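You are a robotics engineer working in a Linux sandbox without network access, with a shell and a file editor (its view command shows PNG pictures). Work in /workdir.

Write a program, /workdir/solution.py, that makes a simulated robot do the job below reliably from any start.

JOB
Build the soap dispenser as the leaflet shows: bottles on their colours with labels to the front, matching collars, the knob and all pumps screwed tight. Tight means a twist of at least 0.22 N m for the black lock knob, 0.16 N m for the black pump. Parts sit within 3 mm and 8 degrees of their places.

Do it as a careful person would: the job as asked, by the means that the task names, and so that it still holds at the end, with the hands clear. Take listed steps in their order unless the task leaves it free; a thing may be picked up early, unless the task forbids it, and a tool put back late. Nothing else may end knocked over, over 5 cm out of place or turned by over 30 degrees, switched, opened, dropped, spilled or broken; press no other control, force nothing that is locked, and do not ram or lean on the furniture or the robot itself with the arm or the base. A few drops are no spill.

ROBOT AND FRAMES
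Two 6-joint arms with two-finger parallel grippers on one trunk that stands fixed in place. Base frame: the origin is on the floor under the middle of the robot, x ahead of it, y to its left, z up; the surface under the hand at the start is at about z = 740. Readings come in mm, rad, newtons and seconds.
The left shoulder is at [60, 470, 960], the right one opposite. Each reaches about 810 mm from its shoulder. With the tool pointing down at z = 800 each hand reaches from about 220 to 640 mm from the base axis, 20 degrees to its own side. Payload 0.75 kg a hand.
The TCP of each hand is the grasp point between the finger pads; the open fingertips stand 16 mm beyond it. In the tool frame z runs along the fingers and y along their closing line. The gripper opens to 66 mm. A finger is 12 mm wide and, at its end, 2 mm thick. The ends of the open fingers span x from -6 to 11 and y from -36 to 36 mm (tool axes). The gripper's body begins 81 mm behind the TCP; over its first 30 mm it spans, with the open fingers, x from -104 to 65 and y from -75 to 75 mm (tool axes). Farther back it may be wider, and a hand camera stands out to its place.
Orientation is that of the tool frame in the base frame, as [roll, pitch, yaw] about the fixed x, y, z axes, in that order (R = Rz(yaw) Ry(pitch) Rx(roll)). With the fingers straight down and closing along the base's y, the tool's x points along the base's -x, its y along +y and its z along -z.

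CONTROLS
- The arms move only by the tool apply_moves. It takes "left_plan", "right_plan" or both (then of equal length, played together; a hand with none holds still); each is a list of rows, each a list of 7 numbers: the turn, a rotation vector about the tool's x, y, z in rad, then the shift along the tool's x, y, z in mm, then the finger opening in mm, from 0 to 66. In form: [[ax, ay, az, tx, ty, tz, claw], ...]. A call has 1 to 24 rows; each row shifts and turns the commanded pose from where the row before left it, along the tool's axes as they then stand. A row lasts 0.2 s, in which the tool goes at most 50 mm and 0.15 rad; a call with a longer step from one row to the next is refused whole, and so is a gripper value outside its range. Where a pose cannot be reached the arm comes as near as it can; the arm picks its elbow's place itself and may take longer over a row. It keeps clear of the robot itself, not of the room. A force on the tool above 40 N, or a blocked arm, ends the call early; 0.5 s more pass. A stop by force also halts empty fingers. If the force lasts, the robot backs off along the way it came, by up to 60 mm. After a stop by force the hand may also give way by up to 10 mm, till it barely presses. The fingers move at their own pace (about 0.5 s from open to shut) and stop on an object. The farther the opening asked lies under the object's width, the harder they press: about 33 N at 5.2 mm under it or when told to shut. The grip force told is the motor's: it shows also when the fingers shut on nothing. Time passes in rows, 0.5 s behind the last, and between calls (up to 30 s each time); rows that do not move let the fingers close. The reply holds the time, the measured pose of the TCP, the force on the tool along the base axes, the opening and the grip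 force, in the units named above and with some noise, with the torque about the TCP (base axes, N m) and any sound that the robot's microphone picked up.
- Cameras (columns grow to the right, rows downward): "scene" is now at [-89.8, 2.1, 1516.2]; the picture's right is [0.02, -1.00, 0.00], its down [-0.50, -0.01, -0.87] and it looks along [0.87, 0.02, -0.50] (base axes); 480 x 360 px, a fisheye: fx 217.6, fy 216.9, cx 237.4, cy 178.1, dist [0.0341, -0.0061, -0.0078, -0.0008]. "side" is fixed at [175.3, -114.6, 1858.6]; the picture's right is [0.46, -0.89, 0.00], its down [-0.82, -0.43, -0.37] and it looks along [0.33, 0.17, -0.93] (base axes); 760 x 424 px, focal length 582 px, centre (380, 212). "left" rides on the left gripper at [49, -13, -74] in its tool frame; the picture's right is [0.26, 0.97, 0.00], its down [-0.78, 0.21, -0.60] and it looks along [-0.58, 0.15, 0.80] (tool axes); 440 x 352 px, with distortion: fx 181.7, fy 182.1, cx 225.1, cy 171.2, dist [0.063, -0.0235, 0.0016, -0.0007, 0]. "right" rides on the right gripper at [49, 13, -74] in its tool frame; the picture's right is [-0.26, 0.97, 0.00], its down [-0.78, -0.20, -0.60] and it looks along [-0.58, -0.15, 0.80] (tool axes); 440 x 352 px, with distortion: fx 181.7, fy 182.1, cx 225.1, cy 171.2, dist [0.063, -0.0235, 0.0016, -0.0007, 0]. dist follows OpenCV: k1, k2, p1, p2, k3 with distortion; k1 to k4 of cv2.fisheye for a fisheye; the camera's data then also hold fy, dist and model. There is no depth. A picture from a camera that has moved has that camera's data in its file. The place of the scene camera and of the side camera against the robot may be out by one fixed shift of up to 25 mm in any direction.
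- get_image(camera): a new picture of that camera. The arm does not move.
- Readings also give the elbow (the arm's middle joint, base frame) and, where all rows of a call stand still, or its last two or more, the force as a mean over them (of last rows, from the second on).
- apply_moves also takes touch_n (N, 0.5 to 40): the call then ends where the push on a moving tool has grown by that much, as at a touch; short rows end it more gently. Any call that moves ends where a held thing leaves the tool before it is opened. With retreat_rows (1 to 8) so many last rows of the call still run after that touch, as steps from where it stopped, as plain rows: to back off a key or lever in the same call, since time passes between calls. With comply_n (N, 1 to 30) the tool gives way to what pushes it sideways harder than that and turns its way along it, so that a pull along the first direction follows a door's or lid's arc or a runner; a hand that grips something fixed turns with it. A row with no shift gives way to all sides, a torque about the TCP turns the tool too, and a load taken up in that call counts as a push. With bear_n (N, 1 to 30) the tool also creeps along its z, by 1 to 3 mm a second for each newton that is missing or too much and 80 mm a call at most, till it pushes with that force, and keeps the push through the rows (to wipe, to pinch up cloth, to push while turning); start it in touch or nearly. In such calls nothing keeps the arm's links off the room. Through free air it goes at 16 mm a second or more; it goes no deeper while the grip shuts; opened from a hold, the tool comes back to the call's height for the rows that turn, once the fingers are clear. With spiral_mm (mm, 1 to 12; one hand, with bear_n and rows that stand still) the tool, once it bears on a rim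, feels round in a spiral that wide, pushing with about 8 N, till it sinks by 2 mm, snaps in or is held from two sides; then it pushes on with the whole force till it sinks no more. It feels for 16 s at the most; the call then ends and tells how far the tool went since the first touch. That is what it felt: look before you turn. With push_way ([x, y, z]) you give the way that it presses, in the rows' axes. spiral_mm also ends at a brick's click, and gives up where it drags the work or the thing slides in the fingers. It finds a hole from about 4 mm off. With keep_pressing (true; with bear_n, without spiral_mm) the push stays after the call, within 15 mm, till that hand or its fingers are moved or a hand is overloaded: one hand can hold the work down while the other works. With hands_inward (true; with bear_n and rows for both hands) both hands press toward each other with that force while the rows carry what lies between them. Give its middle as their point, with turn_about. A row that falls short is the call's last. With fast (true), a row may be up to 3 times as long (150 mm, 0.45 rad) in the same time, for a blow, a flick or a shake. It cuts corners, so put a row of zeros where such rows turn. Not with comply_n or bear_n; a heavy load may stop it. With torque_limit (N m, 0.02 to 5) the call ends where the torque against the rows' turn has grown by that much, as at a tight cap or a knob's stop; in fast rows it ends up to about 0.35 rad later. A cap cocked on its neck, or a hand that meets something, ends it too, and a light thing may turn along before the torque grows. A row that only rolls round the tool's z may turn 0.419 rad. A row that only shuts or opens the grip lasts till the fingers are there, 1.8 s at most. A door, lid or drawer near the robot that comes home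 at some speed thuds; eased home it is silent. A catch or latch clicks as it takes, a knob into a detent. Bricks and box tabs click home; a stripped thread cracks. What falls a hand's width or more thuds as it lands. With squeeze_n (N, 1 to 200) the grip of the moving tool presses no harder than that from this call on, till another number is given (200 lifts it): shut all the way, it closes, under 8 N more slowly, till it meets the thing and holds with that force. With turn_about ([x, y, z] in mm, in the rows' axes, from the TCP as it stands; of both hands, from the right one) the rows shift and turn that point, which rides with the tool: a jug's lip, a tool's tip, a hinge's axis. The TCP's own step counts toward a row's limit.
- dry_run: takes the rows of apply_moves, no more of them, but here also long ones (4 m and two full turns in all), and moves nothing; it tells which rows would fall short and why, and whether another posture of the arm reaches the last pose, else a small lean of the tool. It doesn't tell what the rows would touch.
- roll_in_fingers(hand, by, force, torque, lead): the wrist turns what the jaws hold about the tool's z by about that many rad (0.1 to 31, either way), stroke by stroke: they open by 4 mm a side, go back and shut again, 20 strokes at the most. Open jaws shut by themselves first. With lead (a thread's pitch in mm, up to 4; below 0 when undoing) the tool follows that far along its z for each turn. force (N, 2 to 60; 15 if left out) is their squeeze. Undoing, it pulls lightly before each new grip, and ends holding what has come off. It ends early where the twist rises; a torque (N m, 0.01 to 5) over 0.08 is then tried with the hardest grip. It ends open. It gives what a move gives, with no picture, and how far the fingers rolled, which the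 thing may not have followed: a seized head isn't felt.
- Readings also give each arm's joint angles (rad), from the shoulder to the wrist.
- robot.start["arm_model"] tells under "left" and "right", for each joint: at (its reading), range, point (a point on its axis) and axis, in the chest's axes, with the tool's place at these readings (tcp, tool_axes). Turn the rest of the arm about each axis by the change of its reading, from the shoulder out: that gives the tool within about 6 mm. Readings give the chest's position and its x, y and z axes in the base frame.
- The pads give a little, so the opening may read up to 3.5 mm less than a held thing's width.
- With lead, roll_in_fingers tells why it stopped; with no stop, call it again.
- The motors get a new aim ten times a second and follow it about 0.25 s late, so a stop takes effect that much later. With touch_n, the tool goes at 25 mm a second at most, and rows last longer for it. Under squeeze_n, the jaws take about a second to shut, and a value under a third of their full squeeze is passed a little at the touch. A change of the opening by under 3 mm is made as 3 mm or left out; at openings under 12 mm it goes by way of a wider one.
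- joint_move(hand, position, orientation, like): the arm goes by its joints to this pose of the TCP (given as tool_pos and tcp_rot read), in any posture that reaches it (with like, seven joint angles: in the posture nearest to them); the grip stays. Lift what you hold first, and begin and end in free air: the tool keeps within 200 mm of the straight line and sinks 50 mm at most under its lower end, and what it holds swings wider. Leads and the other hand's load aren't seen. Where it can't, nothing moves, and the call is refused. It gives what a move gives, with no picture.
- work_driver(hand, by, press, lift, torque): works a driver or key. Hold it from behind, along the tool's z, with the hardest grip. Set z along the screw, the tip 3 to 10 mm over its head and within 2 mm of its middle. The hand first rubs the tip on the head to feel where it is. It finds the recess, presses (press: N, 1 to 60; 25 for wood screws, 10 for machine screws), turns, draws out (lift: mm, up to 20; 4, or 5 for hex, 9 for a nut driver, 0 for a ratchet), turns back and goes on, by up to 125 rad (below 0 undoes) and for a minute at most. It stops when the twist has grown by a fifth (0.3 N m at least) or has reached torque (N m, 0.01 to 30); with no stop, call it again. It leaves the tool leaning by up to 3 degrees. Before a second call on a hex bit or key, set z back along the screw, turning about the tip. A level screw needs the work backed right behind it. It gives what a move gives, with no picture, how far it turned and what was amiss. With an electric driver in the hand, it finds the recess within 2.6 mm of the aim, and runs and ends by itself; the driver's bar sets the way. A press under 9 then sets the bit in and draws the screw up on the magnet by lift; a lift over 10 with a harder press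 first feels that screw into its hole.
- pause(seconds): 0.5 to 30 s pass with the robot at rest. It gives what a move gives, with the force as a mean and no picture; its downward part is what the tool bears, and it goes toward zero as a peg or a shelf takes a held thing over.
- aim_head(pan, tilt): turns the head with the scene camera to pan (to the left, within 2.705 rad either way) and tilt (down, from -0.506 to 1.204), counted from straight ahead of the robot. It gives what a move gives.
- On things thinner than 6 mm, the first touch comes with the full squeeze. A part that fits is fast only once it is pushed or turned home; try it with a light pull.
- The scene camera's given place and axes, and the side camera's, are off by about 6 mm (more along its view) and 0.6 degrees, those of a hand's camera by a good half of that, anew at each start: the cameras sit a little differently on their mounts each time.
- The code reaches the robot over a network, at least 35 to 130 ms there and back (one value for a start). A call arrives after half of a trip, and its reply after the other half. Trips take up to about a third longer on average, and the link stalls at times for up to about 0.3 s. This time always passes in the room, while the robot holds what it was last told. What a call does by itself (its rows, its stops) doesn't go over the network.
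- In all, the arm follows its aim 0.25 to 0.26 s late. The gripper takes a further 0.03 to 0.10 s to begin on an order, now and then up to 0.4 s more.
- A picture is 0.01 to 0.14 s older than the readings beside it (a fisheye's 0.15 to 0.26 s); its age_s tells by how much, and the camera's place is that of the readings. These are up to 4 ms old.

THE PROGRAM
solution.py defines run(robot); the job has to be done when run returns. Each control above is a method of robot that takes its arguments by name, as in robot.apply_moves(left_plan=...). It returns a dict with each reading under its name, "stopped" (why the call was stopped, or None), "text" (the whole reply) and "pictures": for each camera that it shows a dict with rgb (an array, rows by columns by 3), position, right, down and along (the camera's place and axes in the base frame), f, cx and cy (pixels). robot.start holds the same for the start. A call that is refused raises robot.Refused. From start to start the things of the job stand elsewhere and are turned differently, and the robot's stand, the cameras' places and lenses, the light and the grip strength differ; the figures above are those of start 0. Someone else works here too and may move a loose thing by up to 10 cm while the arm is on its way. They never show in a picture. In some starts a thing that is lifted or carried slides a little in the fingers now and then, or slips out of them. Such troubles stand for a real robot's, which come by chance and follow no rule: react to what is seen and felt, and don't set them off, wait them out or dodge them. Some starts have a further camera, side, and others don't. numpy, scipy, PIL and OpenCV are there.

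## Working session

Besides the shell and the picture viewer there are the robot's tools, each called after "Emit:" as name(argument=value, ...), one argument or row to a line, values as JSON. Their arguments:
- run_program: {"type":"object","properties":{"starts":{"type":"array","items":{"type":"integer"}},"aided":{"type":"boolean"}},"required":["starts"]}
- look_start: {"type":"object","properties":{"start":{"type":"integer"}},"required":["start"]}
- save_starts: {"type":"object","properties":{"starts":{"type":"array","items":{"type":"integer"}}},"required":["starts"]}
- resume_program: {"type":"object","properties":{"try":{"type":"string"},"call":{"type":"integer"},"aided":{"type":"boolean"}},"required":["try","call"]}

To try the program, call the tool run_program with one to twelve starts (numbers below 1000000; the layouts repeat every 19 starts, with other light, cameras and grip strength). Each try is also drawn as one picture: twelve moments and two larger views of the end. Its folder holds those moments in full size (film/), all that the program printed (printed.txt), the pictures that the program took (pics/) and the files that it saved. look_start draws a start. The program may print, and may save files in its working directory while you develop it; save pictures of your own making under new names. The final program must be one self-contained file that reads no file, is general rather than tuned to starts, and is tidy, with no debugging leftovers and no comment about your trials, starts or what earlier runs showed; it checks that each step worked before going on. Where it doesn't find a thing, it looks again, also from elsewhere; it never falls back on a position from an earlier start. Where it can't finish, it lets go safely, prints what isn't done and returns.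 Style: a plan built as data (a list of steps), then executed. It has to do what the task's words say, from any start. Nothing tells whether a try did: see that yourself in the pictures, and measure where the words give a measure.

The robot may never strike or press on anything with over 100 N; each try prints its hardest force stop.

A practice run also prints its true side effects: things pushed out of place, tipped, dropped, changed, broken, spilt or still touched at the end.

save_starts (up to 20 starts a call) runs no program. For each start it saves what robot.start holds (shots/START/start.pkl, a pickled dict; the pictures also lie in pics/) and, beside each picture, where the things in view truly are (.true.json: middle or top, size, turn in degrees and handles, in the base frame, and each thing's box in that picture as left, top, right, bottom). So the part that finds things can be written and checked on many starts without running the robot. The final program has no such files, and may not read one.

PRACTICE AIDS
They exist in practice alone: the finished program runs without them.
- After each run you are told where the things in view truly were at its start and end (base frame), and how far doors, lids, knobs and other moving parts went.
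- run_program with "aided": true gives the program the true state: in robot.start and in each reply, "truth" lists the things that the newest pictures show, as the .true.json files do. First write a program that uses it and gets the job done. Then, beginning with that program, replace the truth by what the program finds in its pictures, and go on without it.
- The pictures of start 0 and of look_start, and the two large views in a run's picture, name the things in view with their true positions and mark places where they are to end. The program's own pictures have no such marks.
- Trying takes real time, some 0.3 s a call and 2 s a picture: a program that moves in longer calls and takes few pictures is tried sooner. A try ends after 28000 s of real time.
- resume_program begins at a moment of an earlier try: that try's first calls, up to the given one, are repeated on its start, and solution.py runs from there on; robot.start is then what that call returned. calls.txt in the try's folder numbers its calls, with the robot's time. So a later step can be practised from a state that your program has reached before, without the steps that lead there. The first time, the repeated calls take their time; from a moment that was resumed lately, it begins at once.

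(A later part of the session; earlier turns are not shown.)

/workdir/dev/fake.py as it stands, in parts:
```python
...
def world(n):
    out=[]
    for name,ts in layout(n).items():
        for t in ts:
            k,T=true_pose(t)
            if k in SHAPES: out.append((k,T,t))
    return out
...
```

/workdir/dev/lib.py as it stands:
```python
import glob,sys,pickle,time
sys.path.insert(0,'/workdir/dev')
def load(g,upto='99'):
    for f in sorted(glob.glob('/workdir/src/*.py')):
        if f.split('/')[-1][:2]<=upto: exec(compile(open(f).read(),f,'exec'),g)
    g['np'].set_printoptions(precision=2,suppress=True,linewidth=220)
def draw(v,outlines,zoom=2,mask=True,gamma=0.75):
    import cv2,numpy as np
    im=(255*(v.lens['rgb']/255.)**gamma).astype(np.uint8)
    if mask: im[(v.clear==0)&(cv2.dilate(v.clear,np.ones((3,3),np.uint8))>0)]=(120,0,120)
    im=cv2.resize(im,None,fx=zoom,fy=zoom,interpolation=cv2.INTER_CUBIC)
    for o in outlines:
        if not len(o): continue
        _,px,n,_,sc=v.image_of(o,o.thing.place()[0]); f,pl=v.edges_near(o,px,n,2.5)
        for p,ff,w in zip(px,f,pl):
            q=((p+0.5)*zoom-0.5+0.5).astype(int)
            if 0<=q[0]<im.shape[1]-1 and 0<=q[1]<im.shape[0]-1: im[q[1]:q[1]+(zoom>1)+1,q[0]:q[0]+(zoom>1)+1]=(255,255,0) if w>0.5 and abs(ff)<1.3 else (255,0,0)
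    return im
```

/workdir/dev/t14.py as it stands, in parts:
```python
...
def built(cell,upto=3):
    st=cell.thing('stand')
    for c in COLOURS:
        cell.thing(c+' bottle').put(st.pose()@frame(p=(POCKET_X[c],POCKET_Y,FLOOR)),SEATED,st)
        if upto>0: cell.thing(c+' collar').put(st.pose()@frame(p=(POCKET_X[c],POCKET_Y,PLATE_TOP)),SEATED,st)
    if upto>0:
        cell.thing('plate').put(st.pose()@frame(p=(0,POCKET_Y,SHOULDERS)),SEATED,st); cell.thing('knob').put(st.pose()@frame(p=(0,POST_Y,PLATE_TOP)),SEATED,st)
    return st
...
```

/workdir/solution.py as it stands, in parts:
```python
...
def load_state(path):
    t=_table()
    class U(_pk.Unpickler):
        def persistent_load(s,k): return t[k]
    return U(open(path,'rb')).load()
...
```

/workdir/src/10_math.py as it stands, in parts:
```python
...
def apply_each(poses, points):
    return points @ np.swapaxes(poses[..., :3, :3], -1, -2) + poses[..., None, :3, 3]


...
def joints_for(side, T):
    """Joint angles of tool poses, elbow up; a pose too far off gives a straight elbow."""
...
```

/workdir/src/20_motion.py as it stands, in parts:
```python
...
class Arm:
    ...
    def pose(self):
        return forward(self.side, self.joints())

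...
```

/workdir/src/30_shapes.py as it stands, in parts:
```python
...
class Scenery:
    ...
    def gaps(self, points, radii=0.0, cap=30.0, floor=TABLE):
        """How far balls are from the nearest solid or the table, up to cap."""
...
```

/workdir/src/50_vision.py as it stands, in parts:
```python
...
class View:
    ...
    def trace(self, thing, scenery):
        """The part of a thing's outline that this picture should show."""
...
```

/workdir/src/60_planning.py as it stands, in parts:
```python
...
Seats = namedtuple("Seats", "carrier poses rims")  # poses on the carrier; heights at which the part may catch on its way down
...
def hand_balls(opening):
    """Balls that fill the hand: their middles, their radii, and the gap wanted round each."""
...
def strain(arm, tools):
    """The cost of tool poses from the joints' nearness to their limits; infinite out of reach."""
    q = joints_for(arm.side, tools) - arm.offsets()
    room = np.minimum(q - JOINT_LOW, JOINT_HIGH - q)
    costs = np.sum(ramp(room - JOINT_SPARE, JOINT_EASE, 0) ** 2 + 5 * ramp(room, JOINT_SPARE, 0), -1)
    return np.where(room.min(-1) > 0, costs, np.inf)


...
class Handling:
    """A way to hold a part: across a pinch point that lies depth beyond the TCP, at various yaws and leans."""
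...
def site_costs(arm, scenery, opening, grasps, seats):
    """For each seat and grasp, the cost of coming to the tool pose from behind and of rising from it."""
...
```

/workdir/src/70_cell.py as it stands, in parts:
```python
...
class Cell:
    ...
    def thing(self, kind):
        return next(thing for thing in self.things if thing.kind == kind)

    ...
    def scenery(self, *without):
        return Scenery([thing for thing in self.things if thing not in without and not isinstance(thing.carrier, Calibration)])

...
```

View /tmp/v.png

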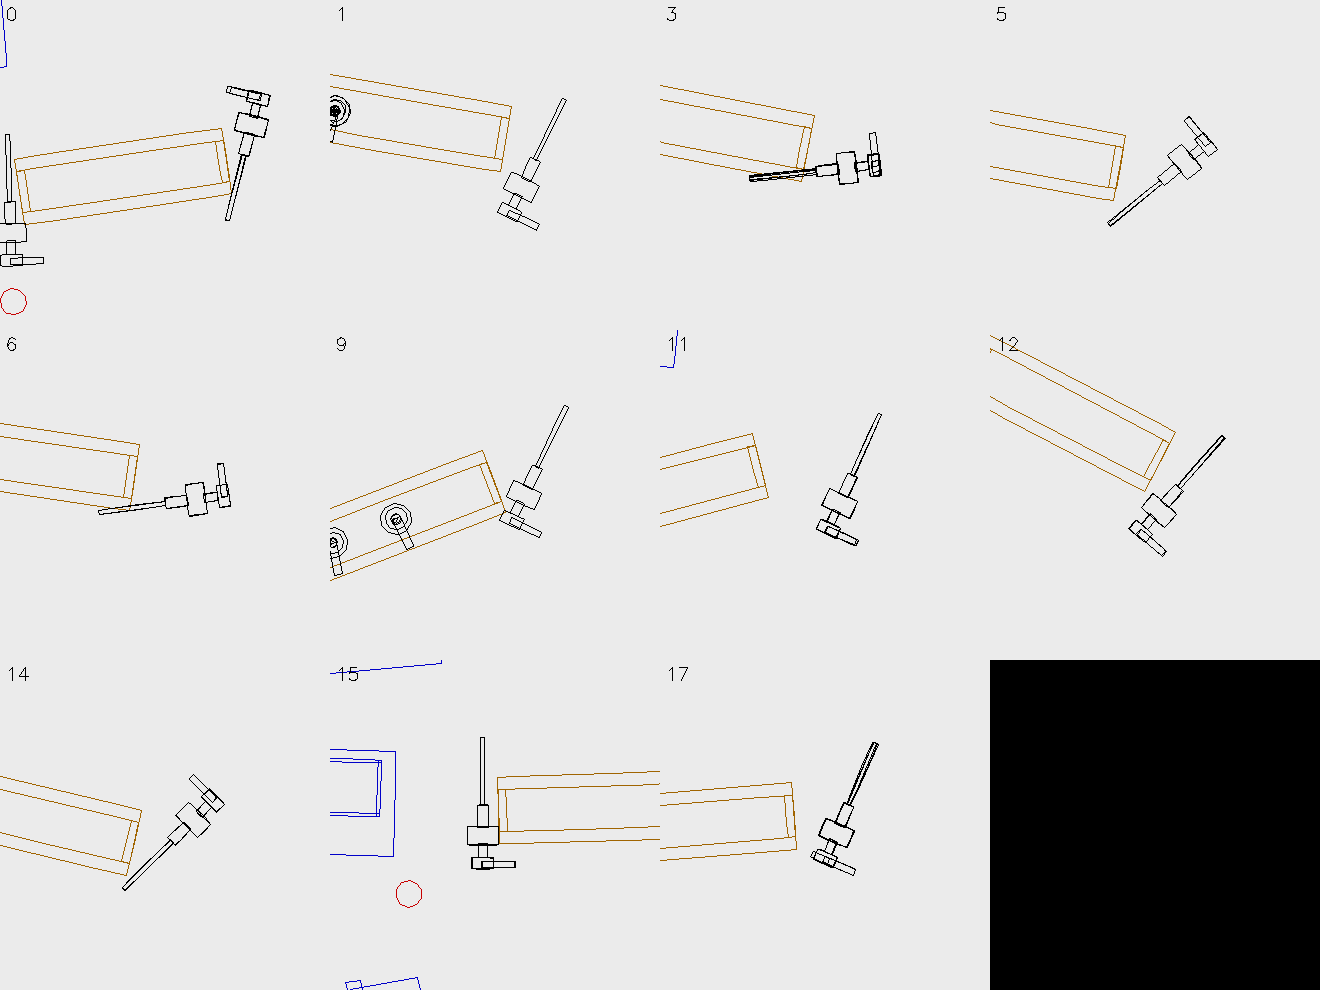

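```bash
cd /workdir/dev; cat > t15.py <<'EOF'
from replay import *
import glob
exec(open('t14.py').read().split('for f in')[0].split('import glob')[1])
np.set_printoptions(precision=2,suppress=True,linewidth=200)
for s in (38,47,55,39,49):
    cell,_,_=load_state(f'/workdir/runs/029_start{s}/snaps/world.pk'); st=built(cell)
    t=min((t for t in cell.things if t.kind=='pump' and t.carrier is None),key=lambda t:t.pose()[0,3]); sc=cell.scenery(t); arm=cell.arms['right']
    print(s%19,'pump at',t.pose()[:3,3],'axis',t.pose()[:3,2],'spout',-t.pose()[:3,1],'rack',cell.thing('rack').pose()[:3,3])
    for depth,op in ((10,54),(13,46)):
      for lean in (1.0,1.15,1.3,1.45,1.57,-1.15,-1.3):
        h=Handling('pump',32.8,op,(0,0,10),depth,(lean,),np.arange(48)*np.pi/24)
        if not len(h.grasps): print('  ',depth,lean,'none'); continue
        tools=t.pose()@h.grasps; mid,rad,w=hand_balls(op); g=sc.gaps(apply_each(tools,mid),rad); k=np.argmax((g/w).min(1))
        print('  ',depth,lean,'ease',(g/w).min(1)[k].round(2),'ball',(g/w)[k].argmin(),'strain',strain(arm,tools)[k].round(2),joints_for('right',tools[k]),'cost',site_costs(arm,sc,op,h.grasps,Seats(None,t.pose()[None],(0,))).min().round(1))
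EOF
python3 t15.py
```

```text
0 pump at [ 490.06 -202.54  756.73] axis [-1.   -0.02 -0.03] spout [ 0.03 -0.96 -0.28] rack [ 539.95 -321.23  740.23]
   10 1.0 ease 1.11 ball 0 strain 0.05 [ 0.8   0.68  1.78 -1.05  0.66 -1.58] cost 0.1
   10 1.15 ease 0.89 ball 60 strain 0.01 [ 0.77  0.69  1.68 -0.75  0.73 -1.89] cost 0.1
   10 1.3 ease 0.58 ball 60 strain 0.0 [ 0.73  0.72  1.56 -0.51  0.84 -2.13] cost 0.8
   10 1.45 ease 0.41 ball 60 strain 0.0 [ 0.69  0.77  1.43 -0.33  1.   -2.3 ] cost 1.8
   10 1.57 ease 0.23 ball 53 strain 0.05 [ 0.66  0.82  1.32 -0.23  1.14 -2.39] cost 4.3
   10 -1.15 ease 1.02 ball 61 strain 0.16 [ 0.72  0.64  1.75 -0.71  0.57  1.24] cost 0.0
   10 -1.3 ease 1.0 ball 8 strain 0.0 [ 0.72  0.72  1.55 -0.5   0.85  1.  ] cost 0.0
   13 1.0 ease 1.2 ball 54 strain 0.04 [ 0.81  0.67  1.78 -1.05  0.67 -1.58] cost 0.0
   13 1.15 ease 1.2 ball 54 strain 0.0 [ 0.81  0.74  1.6  -0.77  0.88 -1.91] cost 0.0
   13 1.3 ease 0.93 ball 53 strain 0.0 [ 0.77  0.77  1.47 -0.57  1.   -2.1 ] cost 0.0
   13 1.45 ease 0.57 ball 52 strain 0.14 [ 0.77  0.9   1.22 -0.48  1.29 -2.22] cost 1.4
   13 1.57 ease 0.24 ball 52 strain 0.34 [ 0.74  0.97  1.08 -0.39  1.43 -2.3 ] cost 5.2
   13 -1.15 ease 1.2 ball 54 strain 0.01 [ 0.76  0.68  1.67 -0.74  0.73  1.24] cost 0.0
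   13 -1.3 ease 1.01 ball 8 strain 0.0 [ 0.73  0.72  1.55 -0.5   0.85  1.  ] cost 0.0
9 pump at [ 509.94 -485.97  757.04] axis [-0.9   0.43  0.  ] spout [-0.42 -0.87 -0.27] rack [ 476.72 -347.57  740.33]
   10 1.0 ease -1.15 ball 21 strain 0.17 [ 0.22  0.55  2.05 -1.25  0.55 -1.45] cost inf
   10 1.15 ease -1.11 ball 2 strain 0.0 [ 0.23  0.6   1.89 -0.88  0.74 -1.85] cost inf
   10 1.3 ease -1.17 ball 12 strain 0.0 [ 0.2   0.63  1.78 -0.64  0.84 -2.09] cost inf
   10 1.45 ease -1.26 ball 12 strain 0.0 [ 0.11  0.62  1.73 -0.36  0.86 -2.35] cost inf
   10 1.57 ease -1.45 ball 0 strain 0.06 [ 0.08  0.67  1.63 -0.25  0.99 -2.46] cost inf
   10 -1.15 ease -1.19 ball 47 strain 0.0 [ 0.23  0.6   1.88 -0.87  0.74  1.28] cost inf
   10 -1.3 ease -1.23 ball 38 strain 0.01 [ 0.14  0.58  1.84 -0.56  0.71  0.98] cost inf
   13 1.0 ease -1.15 ball 12 strain 0.02 [ 0.27  0.58  2.   -1.18  0.69 -1.54] cost inf
   13 1.15 ease -0.84 ball 3 strain 1.0 [-0.19  0.49  2.22  1.94  0.38  1.65] cost inf
   13 1.3 ease -0.65 ball 3 strain 0.38 [-0.23  0.51  2.11  1.35  0.45  2.2 ] cost inf
   13 1.45 ease -0.5 ball 4 strain 0.29 [-0.25  0.55  1.99  1.    0.6   2.52] cost inf
   13 1.57 ease -0.33 ball 4 strain 0.54 [-0.27  0.59  1.89  0.83  0.75  2.67] cost inf
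   13 -1.15 ease -0.83 ball 48 strain 0.96 [-0.2   0.49  2.21  1.92  0.38 -1.46] cost inf
   13 -1.3 ease -0.78 ball 48 strain 0.37 [-0.23  0.51  2.1   1.33  0.45 -0.92] cost inf
17 pump at [ 513.29 -451.67  755.39] axis [-0.92  0.39  0.03] spout [-0.38 -0.89 -0.25] rack [ 514.08 -293.93  740.36]
   10 1.0 ease -0.27 ball 15 strain inf [ 0.08  0.48  2.21 -2.79  0.14  0.2 ] cost inf
   10 1.15 ease -0.31 ball 15 strain inf [0.03 0.47 2.12 0.51 0.11 3.14] cost inf
   10 1.3 ease -0.37 ball 54 strain inf [-0.01  0.5   2.01  0.42  0.34 -3.09] cost inf
   10 1.45 ease -0.37 ball 54 strain inf [-0.04  0.54  1.9   0.39  0.57 -3.08] cost inf
   10 1.57 ease -0.19 ball 54 strain inf [-0.06  0.59  1.79  0.38  0.74 -3.08] cost inf
   10 -1.15 ease -0.32 ball 42 strain inf [0.03 0.48 2.11 0.49 0.11 0.02] cost inf
   10 -1.3 ease -0.41 ball 58 strain 0.99 [-0.01  0.5   2.    0.41  0.35  0.06] cost inf
   13 1.0 ease 0.14 ball 31 strain inf [0.02 0.48 2.25 2.78 0.24 0.91] cost inf
   13 1.15 ease 0.33 ball 54 strain inf [-0.03  0.47  2.16  1.56  0.19  2.09] cost inf
   13 1.3 ease 0.18 ball 54 strain 1.45 [-0.07  0.49  2.06  0.88  0.36  2.73] cost 7.8
   13 1.45 ease 0.34 ball 27 strain 0.5 [-0.17  0.55  1.96  0.93  0.61  2.64] cost 2.8
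   13 1.57 ease 0.41 ball 45 strain 0.62 [-0.18  0.6   1.86  0.79  0.76  2.76] cost 2.7
   13 -1.15 ease 0.28 ball 58 strain inf [-0.04  0.47  2.15  1.51  0.19 -1.01] cost inf
   13 -1.3 ease 0.17 ball 58 strain 0.93 [-0.08  0.5   2.04  0.86  0.36 -0.4 ] cost 6.5
1 pump at [ 522.26 -612.66  756.62] axis [-0.9   0.44 -0.02] spout [-0.42 -0.87 -0.25] rack [ 583.55 -483.27  740.19]
   10 1.0 ease 1.2 ball 54 strain inf [-0.3   0.53  2.1   2.96  0.09  0.37] cost 1.9
   10 1.15 ease 0.99 ball 27 strain 4.08 [-0.38  0.54  2.01  0.99  0.24  2.34] cost 4.1
   10 1.3 ease 0.67 ball 25 strain 1.34 [-0.39  0.56  1.89  0.55  0.44  2.76] cost 3.7
   10 1.45 ease 0.28 ball 25 strain 5.83 [-0.4   0.61  1.75  0.4   0.66  2.9 ] cost 16.2
   10 1.57 ease -0.02 ball 25 strain inf [-0.41  0.67  1.63  0.34  0.84  2.96] cost inf
   10 -1.15 ease 1.02 ball 34 strain inf [-0.32  0.53  1.99  0.29  0.18 -0.11] cost 1.6
   10 -1.3 ease 0.71 ball 34 strain 0.5 [-0.39  0.57  1.87  0.54  0.45 -0.37] cost 1.3
   13 1.0 ease 1.2 ball 54 strain 6.86 [-0.37  0.52  2.12  2.2   0.2   1.14] cost 1.6
   13 1.15 ease 1.2 ball 54 strain 0.76 [-0.45  0.55  2.01  1.28  0.36  2.05] cost 1.4
   13 1.3 ease 0.95 ball 25 strain 0.45 [-0.46  0.57  1.89  0.83  0.51  2.49] cost 0.9
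   13 1.45 ease 0.6 ball 25 strain 0.63 [-0.46  0.62  1.75  0.61  0.71  2.7 ] cost 1.6
   13 1.57 ease 0.65 ball 27 strain 0.44 [-0.52  0.71  1.63  0.66  0.94  2.64] cost 1.5
   13 -1.15 ease 1.2 ball 54 strain 3.64 [-0.38  0.53  2.    0.95  0.25 -0.76] cost 1.2
   13 -1.3 ease 0.99 ball 34 strain 0.31 [-0.46  0.58  1.88  0.81  0.52 -0.64] cost 0.5
11 pump at [ 487.47 -612.77  756.88] axis [-0.91  0.41  0.  ] spout [-0.38 -0.82 -0.42] rack [ 491.91 -419.04  740.46]
   10 1.0 ease 1.05 ball 54 strain inf [-0.31  0.47  2.21 -2.89  0.11 -0.13] cost 3.4
   10 1.15 ease 1.08 ball 31 strain inf [-0.39  0.47  2.12  0.85  0.19  2.4 ] cost 2.3
   10 1.3 ease 0.89 ball 54 strain 4.47 [-0.4   0.5   2.    0.42  0.4   2.83] cost 1.5
   10 1.45 ease 0.99 ball 27 strain 0.89 [-0.47  0.56  1.87  0.51  0.67  2.72] cost 1.9
   10 1.57 ease 1.2 ball 45 strain 3.04 [-0.46  0.61  1.75  0.42  0.84  2.81] cost 6.6
   10 -1.15 ease 0.98 ball 22 strain inf [-0.39  0.47  2.1   0.82  0.2  -0.7 ] cost 3.0
   10 -1.3 ease 0.86 ball 58 strain 0.61 [-0.4   0.5   1.99  0.41  0.41 -0.31] cost 1.1
   13 1.0 ease 1.11 ball 54 strain inf [-0.31  0.45  2.22 -2.87  0.1  -0.14] cost 2.7
   13 1.15 ease 1.13 ball 54 strain inf [-0.39  0.46  2.12  0.84  0.2   2.42] cost 1.8
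   13 1.3 ease 1.16 ball 31 strain 0.68 [-0.47  0.5   2.    0.72  0.47  2.52] cost 0.6
   13 1.45 ease 1.2 ball 54 strain 0.89 [-0.47  0.55  1.87  0.51  0.68  2.73] cost 0.6
   13 1.57 ease 1.2 ball 54 strain 0.58 [-0.53  0.63  1.75  0.57  0.9   2.65] cost 1.2
   13 -1.15 ease 1.08 ball 58 strain 5.88 [-0.39  0.46  2.11  0.8   0.2  -0.69] cost 1.9
   13 -1.3 ease 1.07 ball 22 strain 0.41 [-0.47  0.51  1.99  0.71  0.48 -0.61] cost 0.7
```

```bash
cd /workdir; python3 - <<'EOF'
import re,glob,collections,numpy as np
d=collections.defaultdict(list)
for f in glob.glob('runs/02[678]*/trace.txt'):
    for l in open(f):
        for k,m,n in re.findall(r'\^(\w+)!? (\d\.\d\d)/(\d+)',l): d[k[-2:] if k[-2:] in('bo','co') else k].append((float(m),int(n)))
for k,v in d.items():
    v=np.array(v); print(k,len(v),np.percentile(v[:,0],[0,5,25,50,90]),np.percentile(v[:,1],[0,5,50,90]))
EOF
cat dev/show.py; python3 dev/show.py 028_start7 0 2000 '' 5 | head -20; grep -c . runs/028_start7/trace.txt; grep STEP runs/028_start7/trace.txt runs/026_start2/trace.txt | cut -d: -f2 | cut -c1-70
```

```text
knob 55 [0.53  0.871 0.94  1.    1.   ] [27.  27.7 31.  33. ]
bo 70 [0.67   0.69   0.7325 0.82   0.971 ] [ 93.   107.45 166.   200.  ]
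plat 56 [0.12   0.345  0.7275 0.84   0.88  ] [ 69.    71.75 118.5  163.  ]
co 34 [0.18   0.1865 0.4025 0.505  0.614 ] [57.   59.65 66.   68.  ]
pump 30 [0.59  0.656 0.765 0.855 0.94 ] [43.   44.35 64.5  87.8 ]
# usage: show.py RUN from_step to_step [names to keep in look lines]
import sys,re,glob
run=glob.glob(f'/workdir/runs/{sys.argv[1]}*')[0]; lo,hi=int(sys.argv[2]),int(sys.argv[3]); keep=sys.argv[4].split(',') if len(sys.argv)>4 else None
on=lo<0; n=0; mx=int(sys.argv[5]) if len(sys.argv)>5 else 90
for l in open(run+'/trace.txt'):
    m=re.search(r'STEP (\d+)',l)
    if m: on=lo<=int(m[1])<=hi
    if not on: continue
    l=l.rstrip()
    if ' look ' in l:
        if keep is None or keep==['']: continue
        m=re.match(r'(.*? [\d.]+s )(.*)',l); parts=[p.strip() for p in m[2].split('  ') if p.strip()]
        l=m[1]+'  '.join(p for p in parts if any(p.lstrip('^').startswith(k) for k in keep) or p.startswith('NEW') or '!' in p)
    print(re.sub(r'(?<=\S) {3,}',' ',l)[:230]); n+=1
    if n>=mx: break
#28 t103 STEP 0 stand the blue bottle on its colour
#28 t103  plan blue bottle left cost 3.4 lean 0.80
#38 t124 settle [5] True off 0.8 5mrad z 0.6 q3 1.25
#39 t126 grip [1] 0 -> 22.3 F(-2,1,1) grip 24.3
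#41 t127  plan blue bottle left cost 1.5 lean 0.80
551
#28 t103 STEP 0 stand the blue bottle on its colour
#54 t144 STEP 1 stand the green bottle on its colour
#96 t204 STEP 2 stand the orange bottle on its colour
#121 t233 STEP 3 lay the lock plate over the necks
#161 t294 STEP 4 set the lock knob on the post
#187 t333 STEP 5 screw the lock knob tight
#417 t701 STEP 6 put the blue collar on its bottle
#468 t802 STEP 7 put the green collar on its bottle
#504 t860 STEP 8 put the orange collar on its bottle
#526 t896 STEP 9 set a pump into the orange bottle
#558 t946 STEP 10 screw the pump of the orange bottle tight
#672 t1123 STEP 11 set a pump into the green bottle
#703 t1176 STEP 12 screw the pump of the green bottle tight
#778 t1297 STEP 13 set a pump into the blue bottle
#811 t1338 STEP 14 screw the pump of the blue bottle tight
#30 t125 STEP 0 stand the blue bottle on its colour
#54 t155 STEP 1 stand the green bottle on its colour
#76 t180 STEP 2 stand the orange bottle on its colour
#97 t210 STEP 3 lay the lock plate over the necks
#122 t247 STEP 4 set the lock knob on the post
#207 t376 STEP 5 screw the lock knob tight
#299 t498 STEP 6 put the blue collar on its bottle
#319 t527 STEP 7 put the green collar on its bottle
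#365 t610 STEP 8 put the orange collar on its bottle
#400 t655 STEP 9 set a pump into the orange bottle
#437 t699 STEP 10 screw the pump of the orange bottle tight
#480 t753 STEP 11 set a pump into the green bottle
#516 t797 STEP 12 screw the pump of the green bottle tight
#582 t887 STEP 13 set a pump into the blue bottle
#613 t926 STEP 14 screw the pump of the blue bottle tight
```

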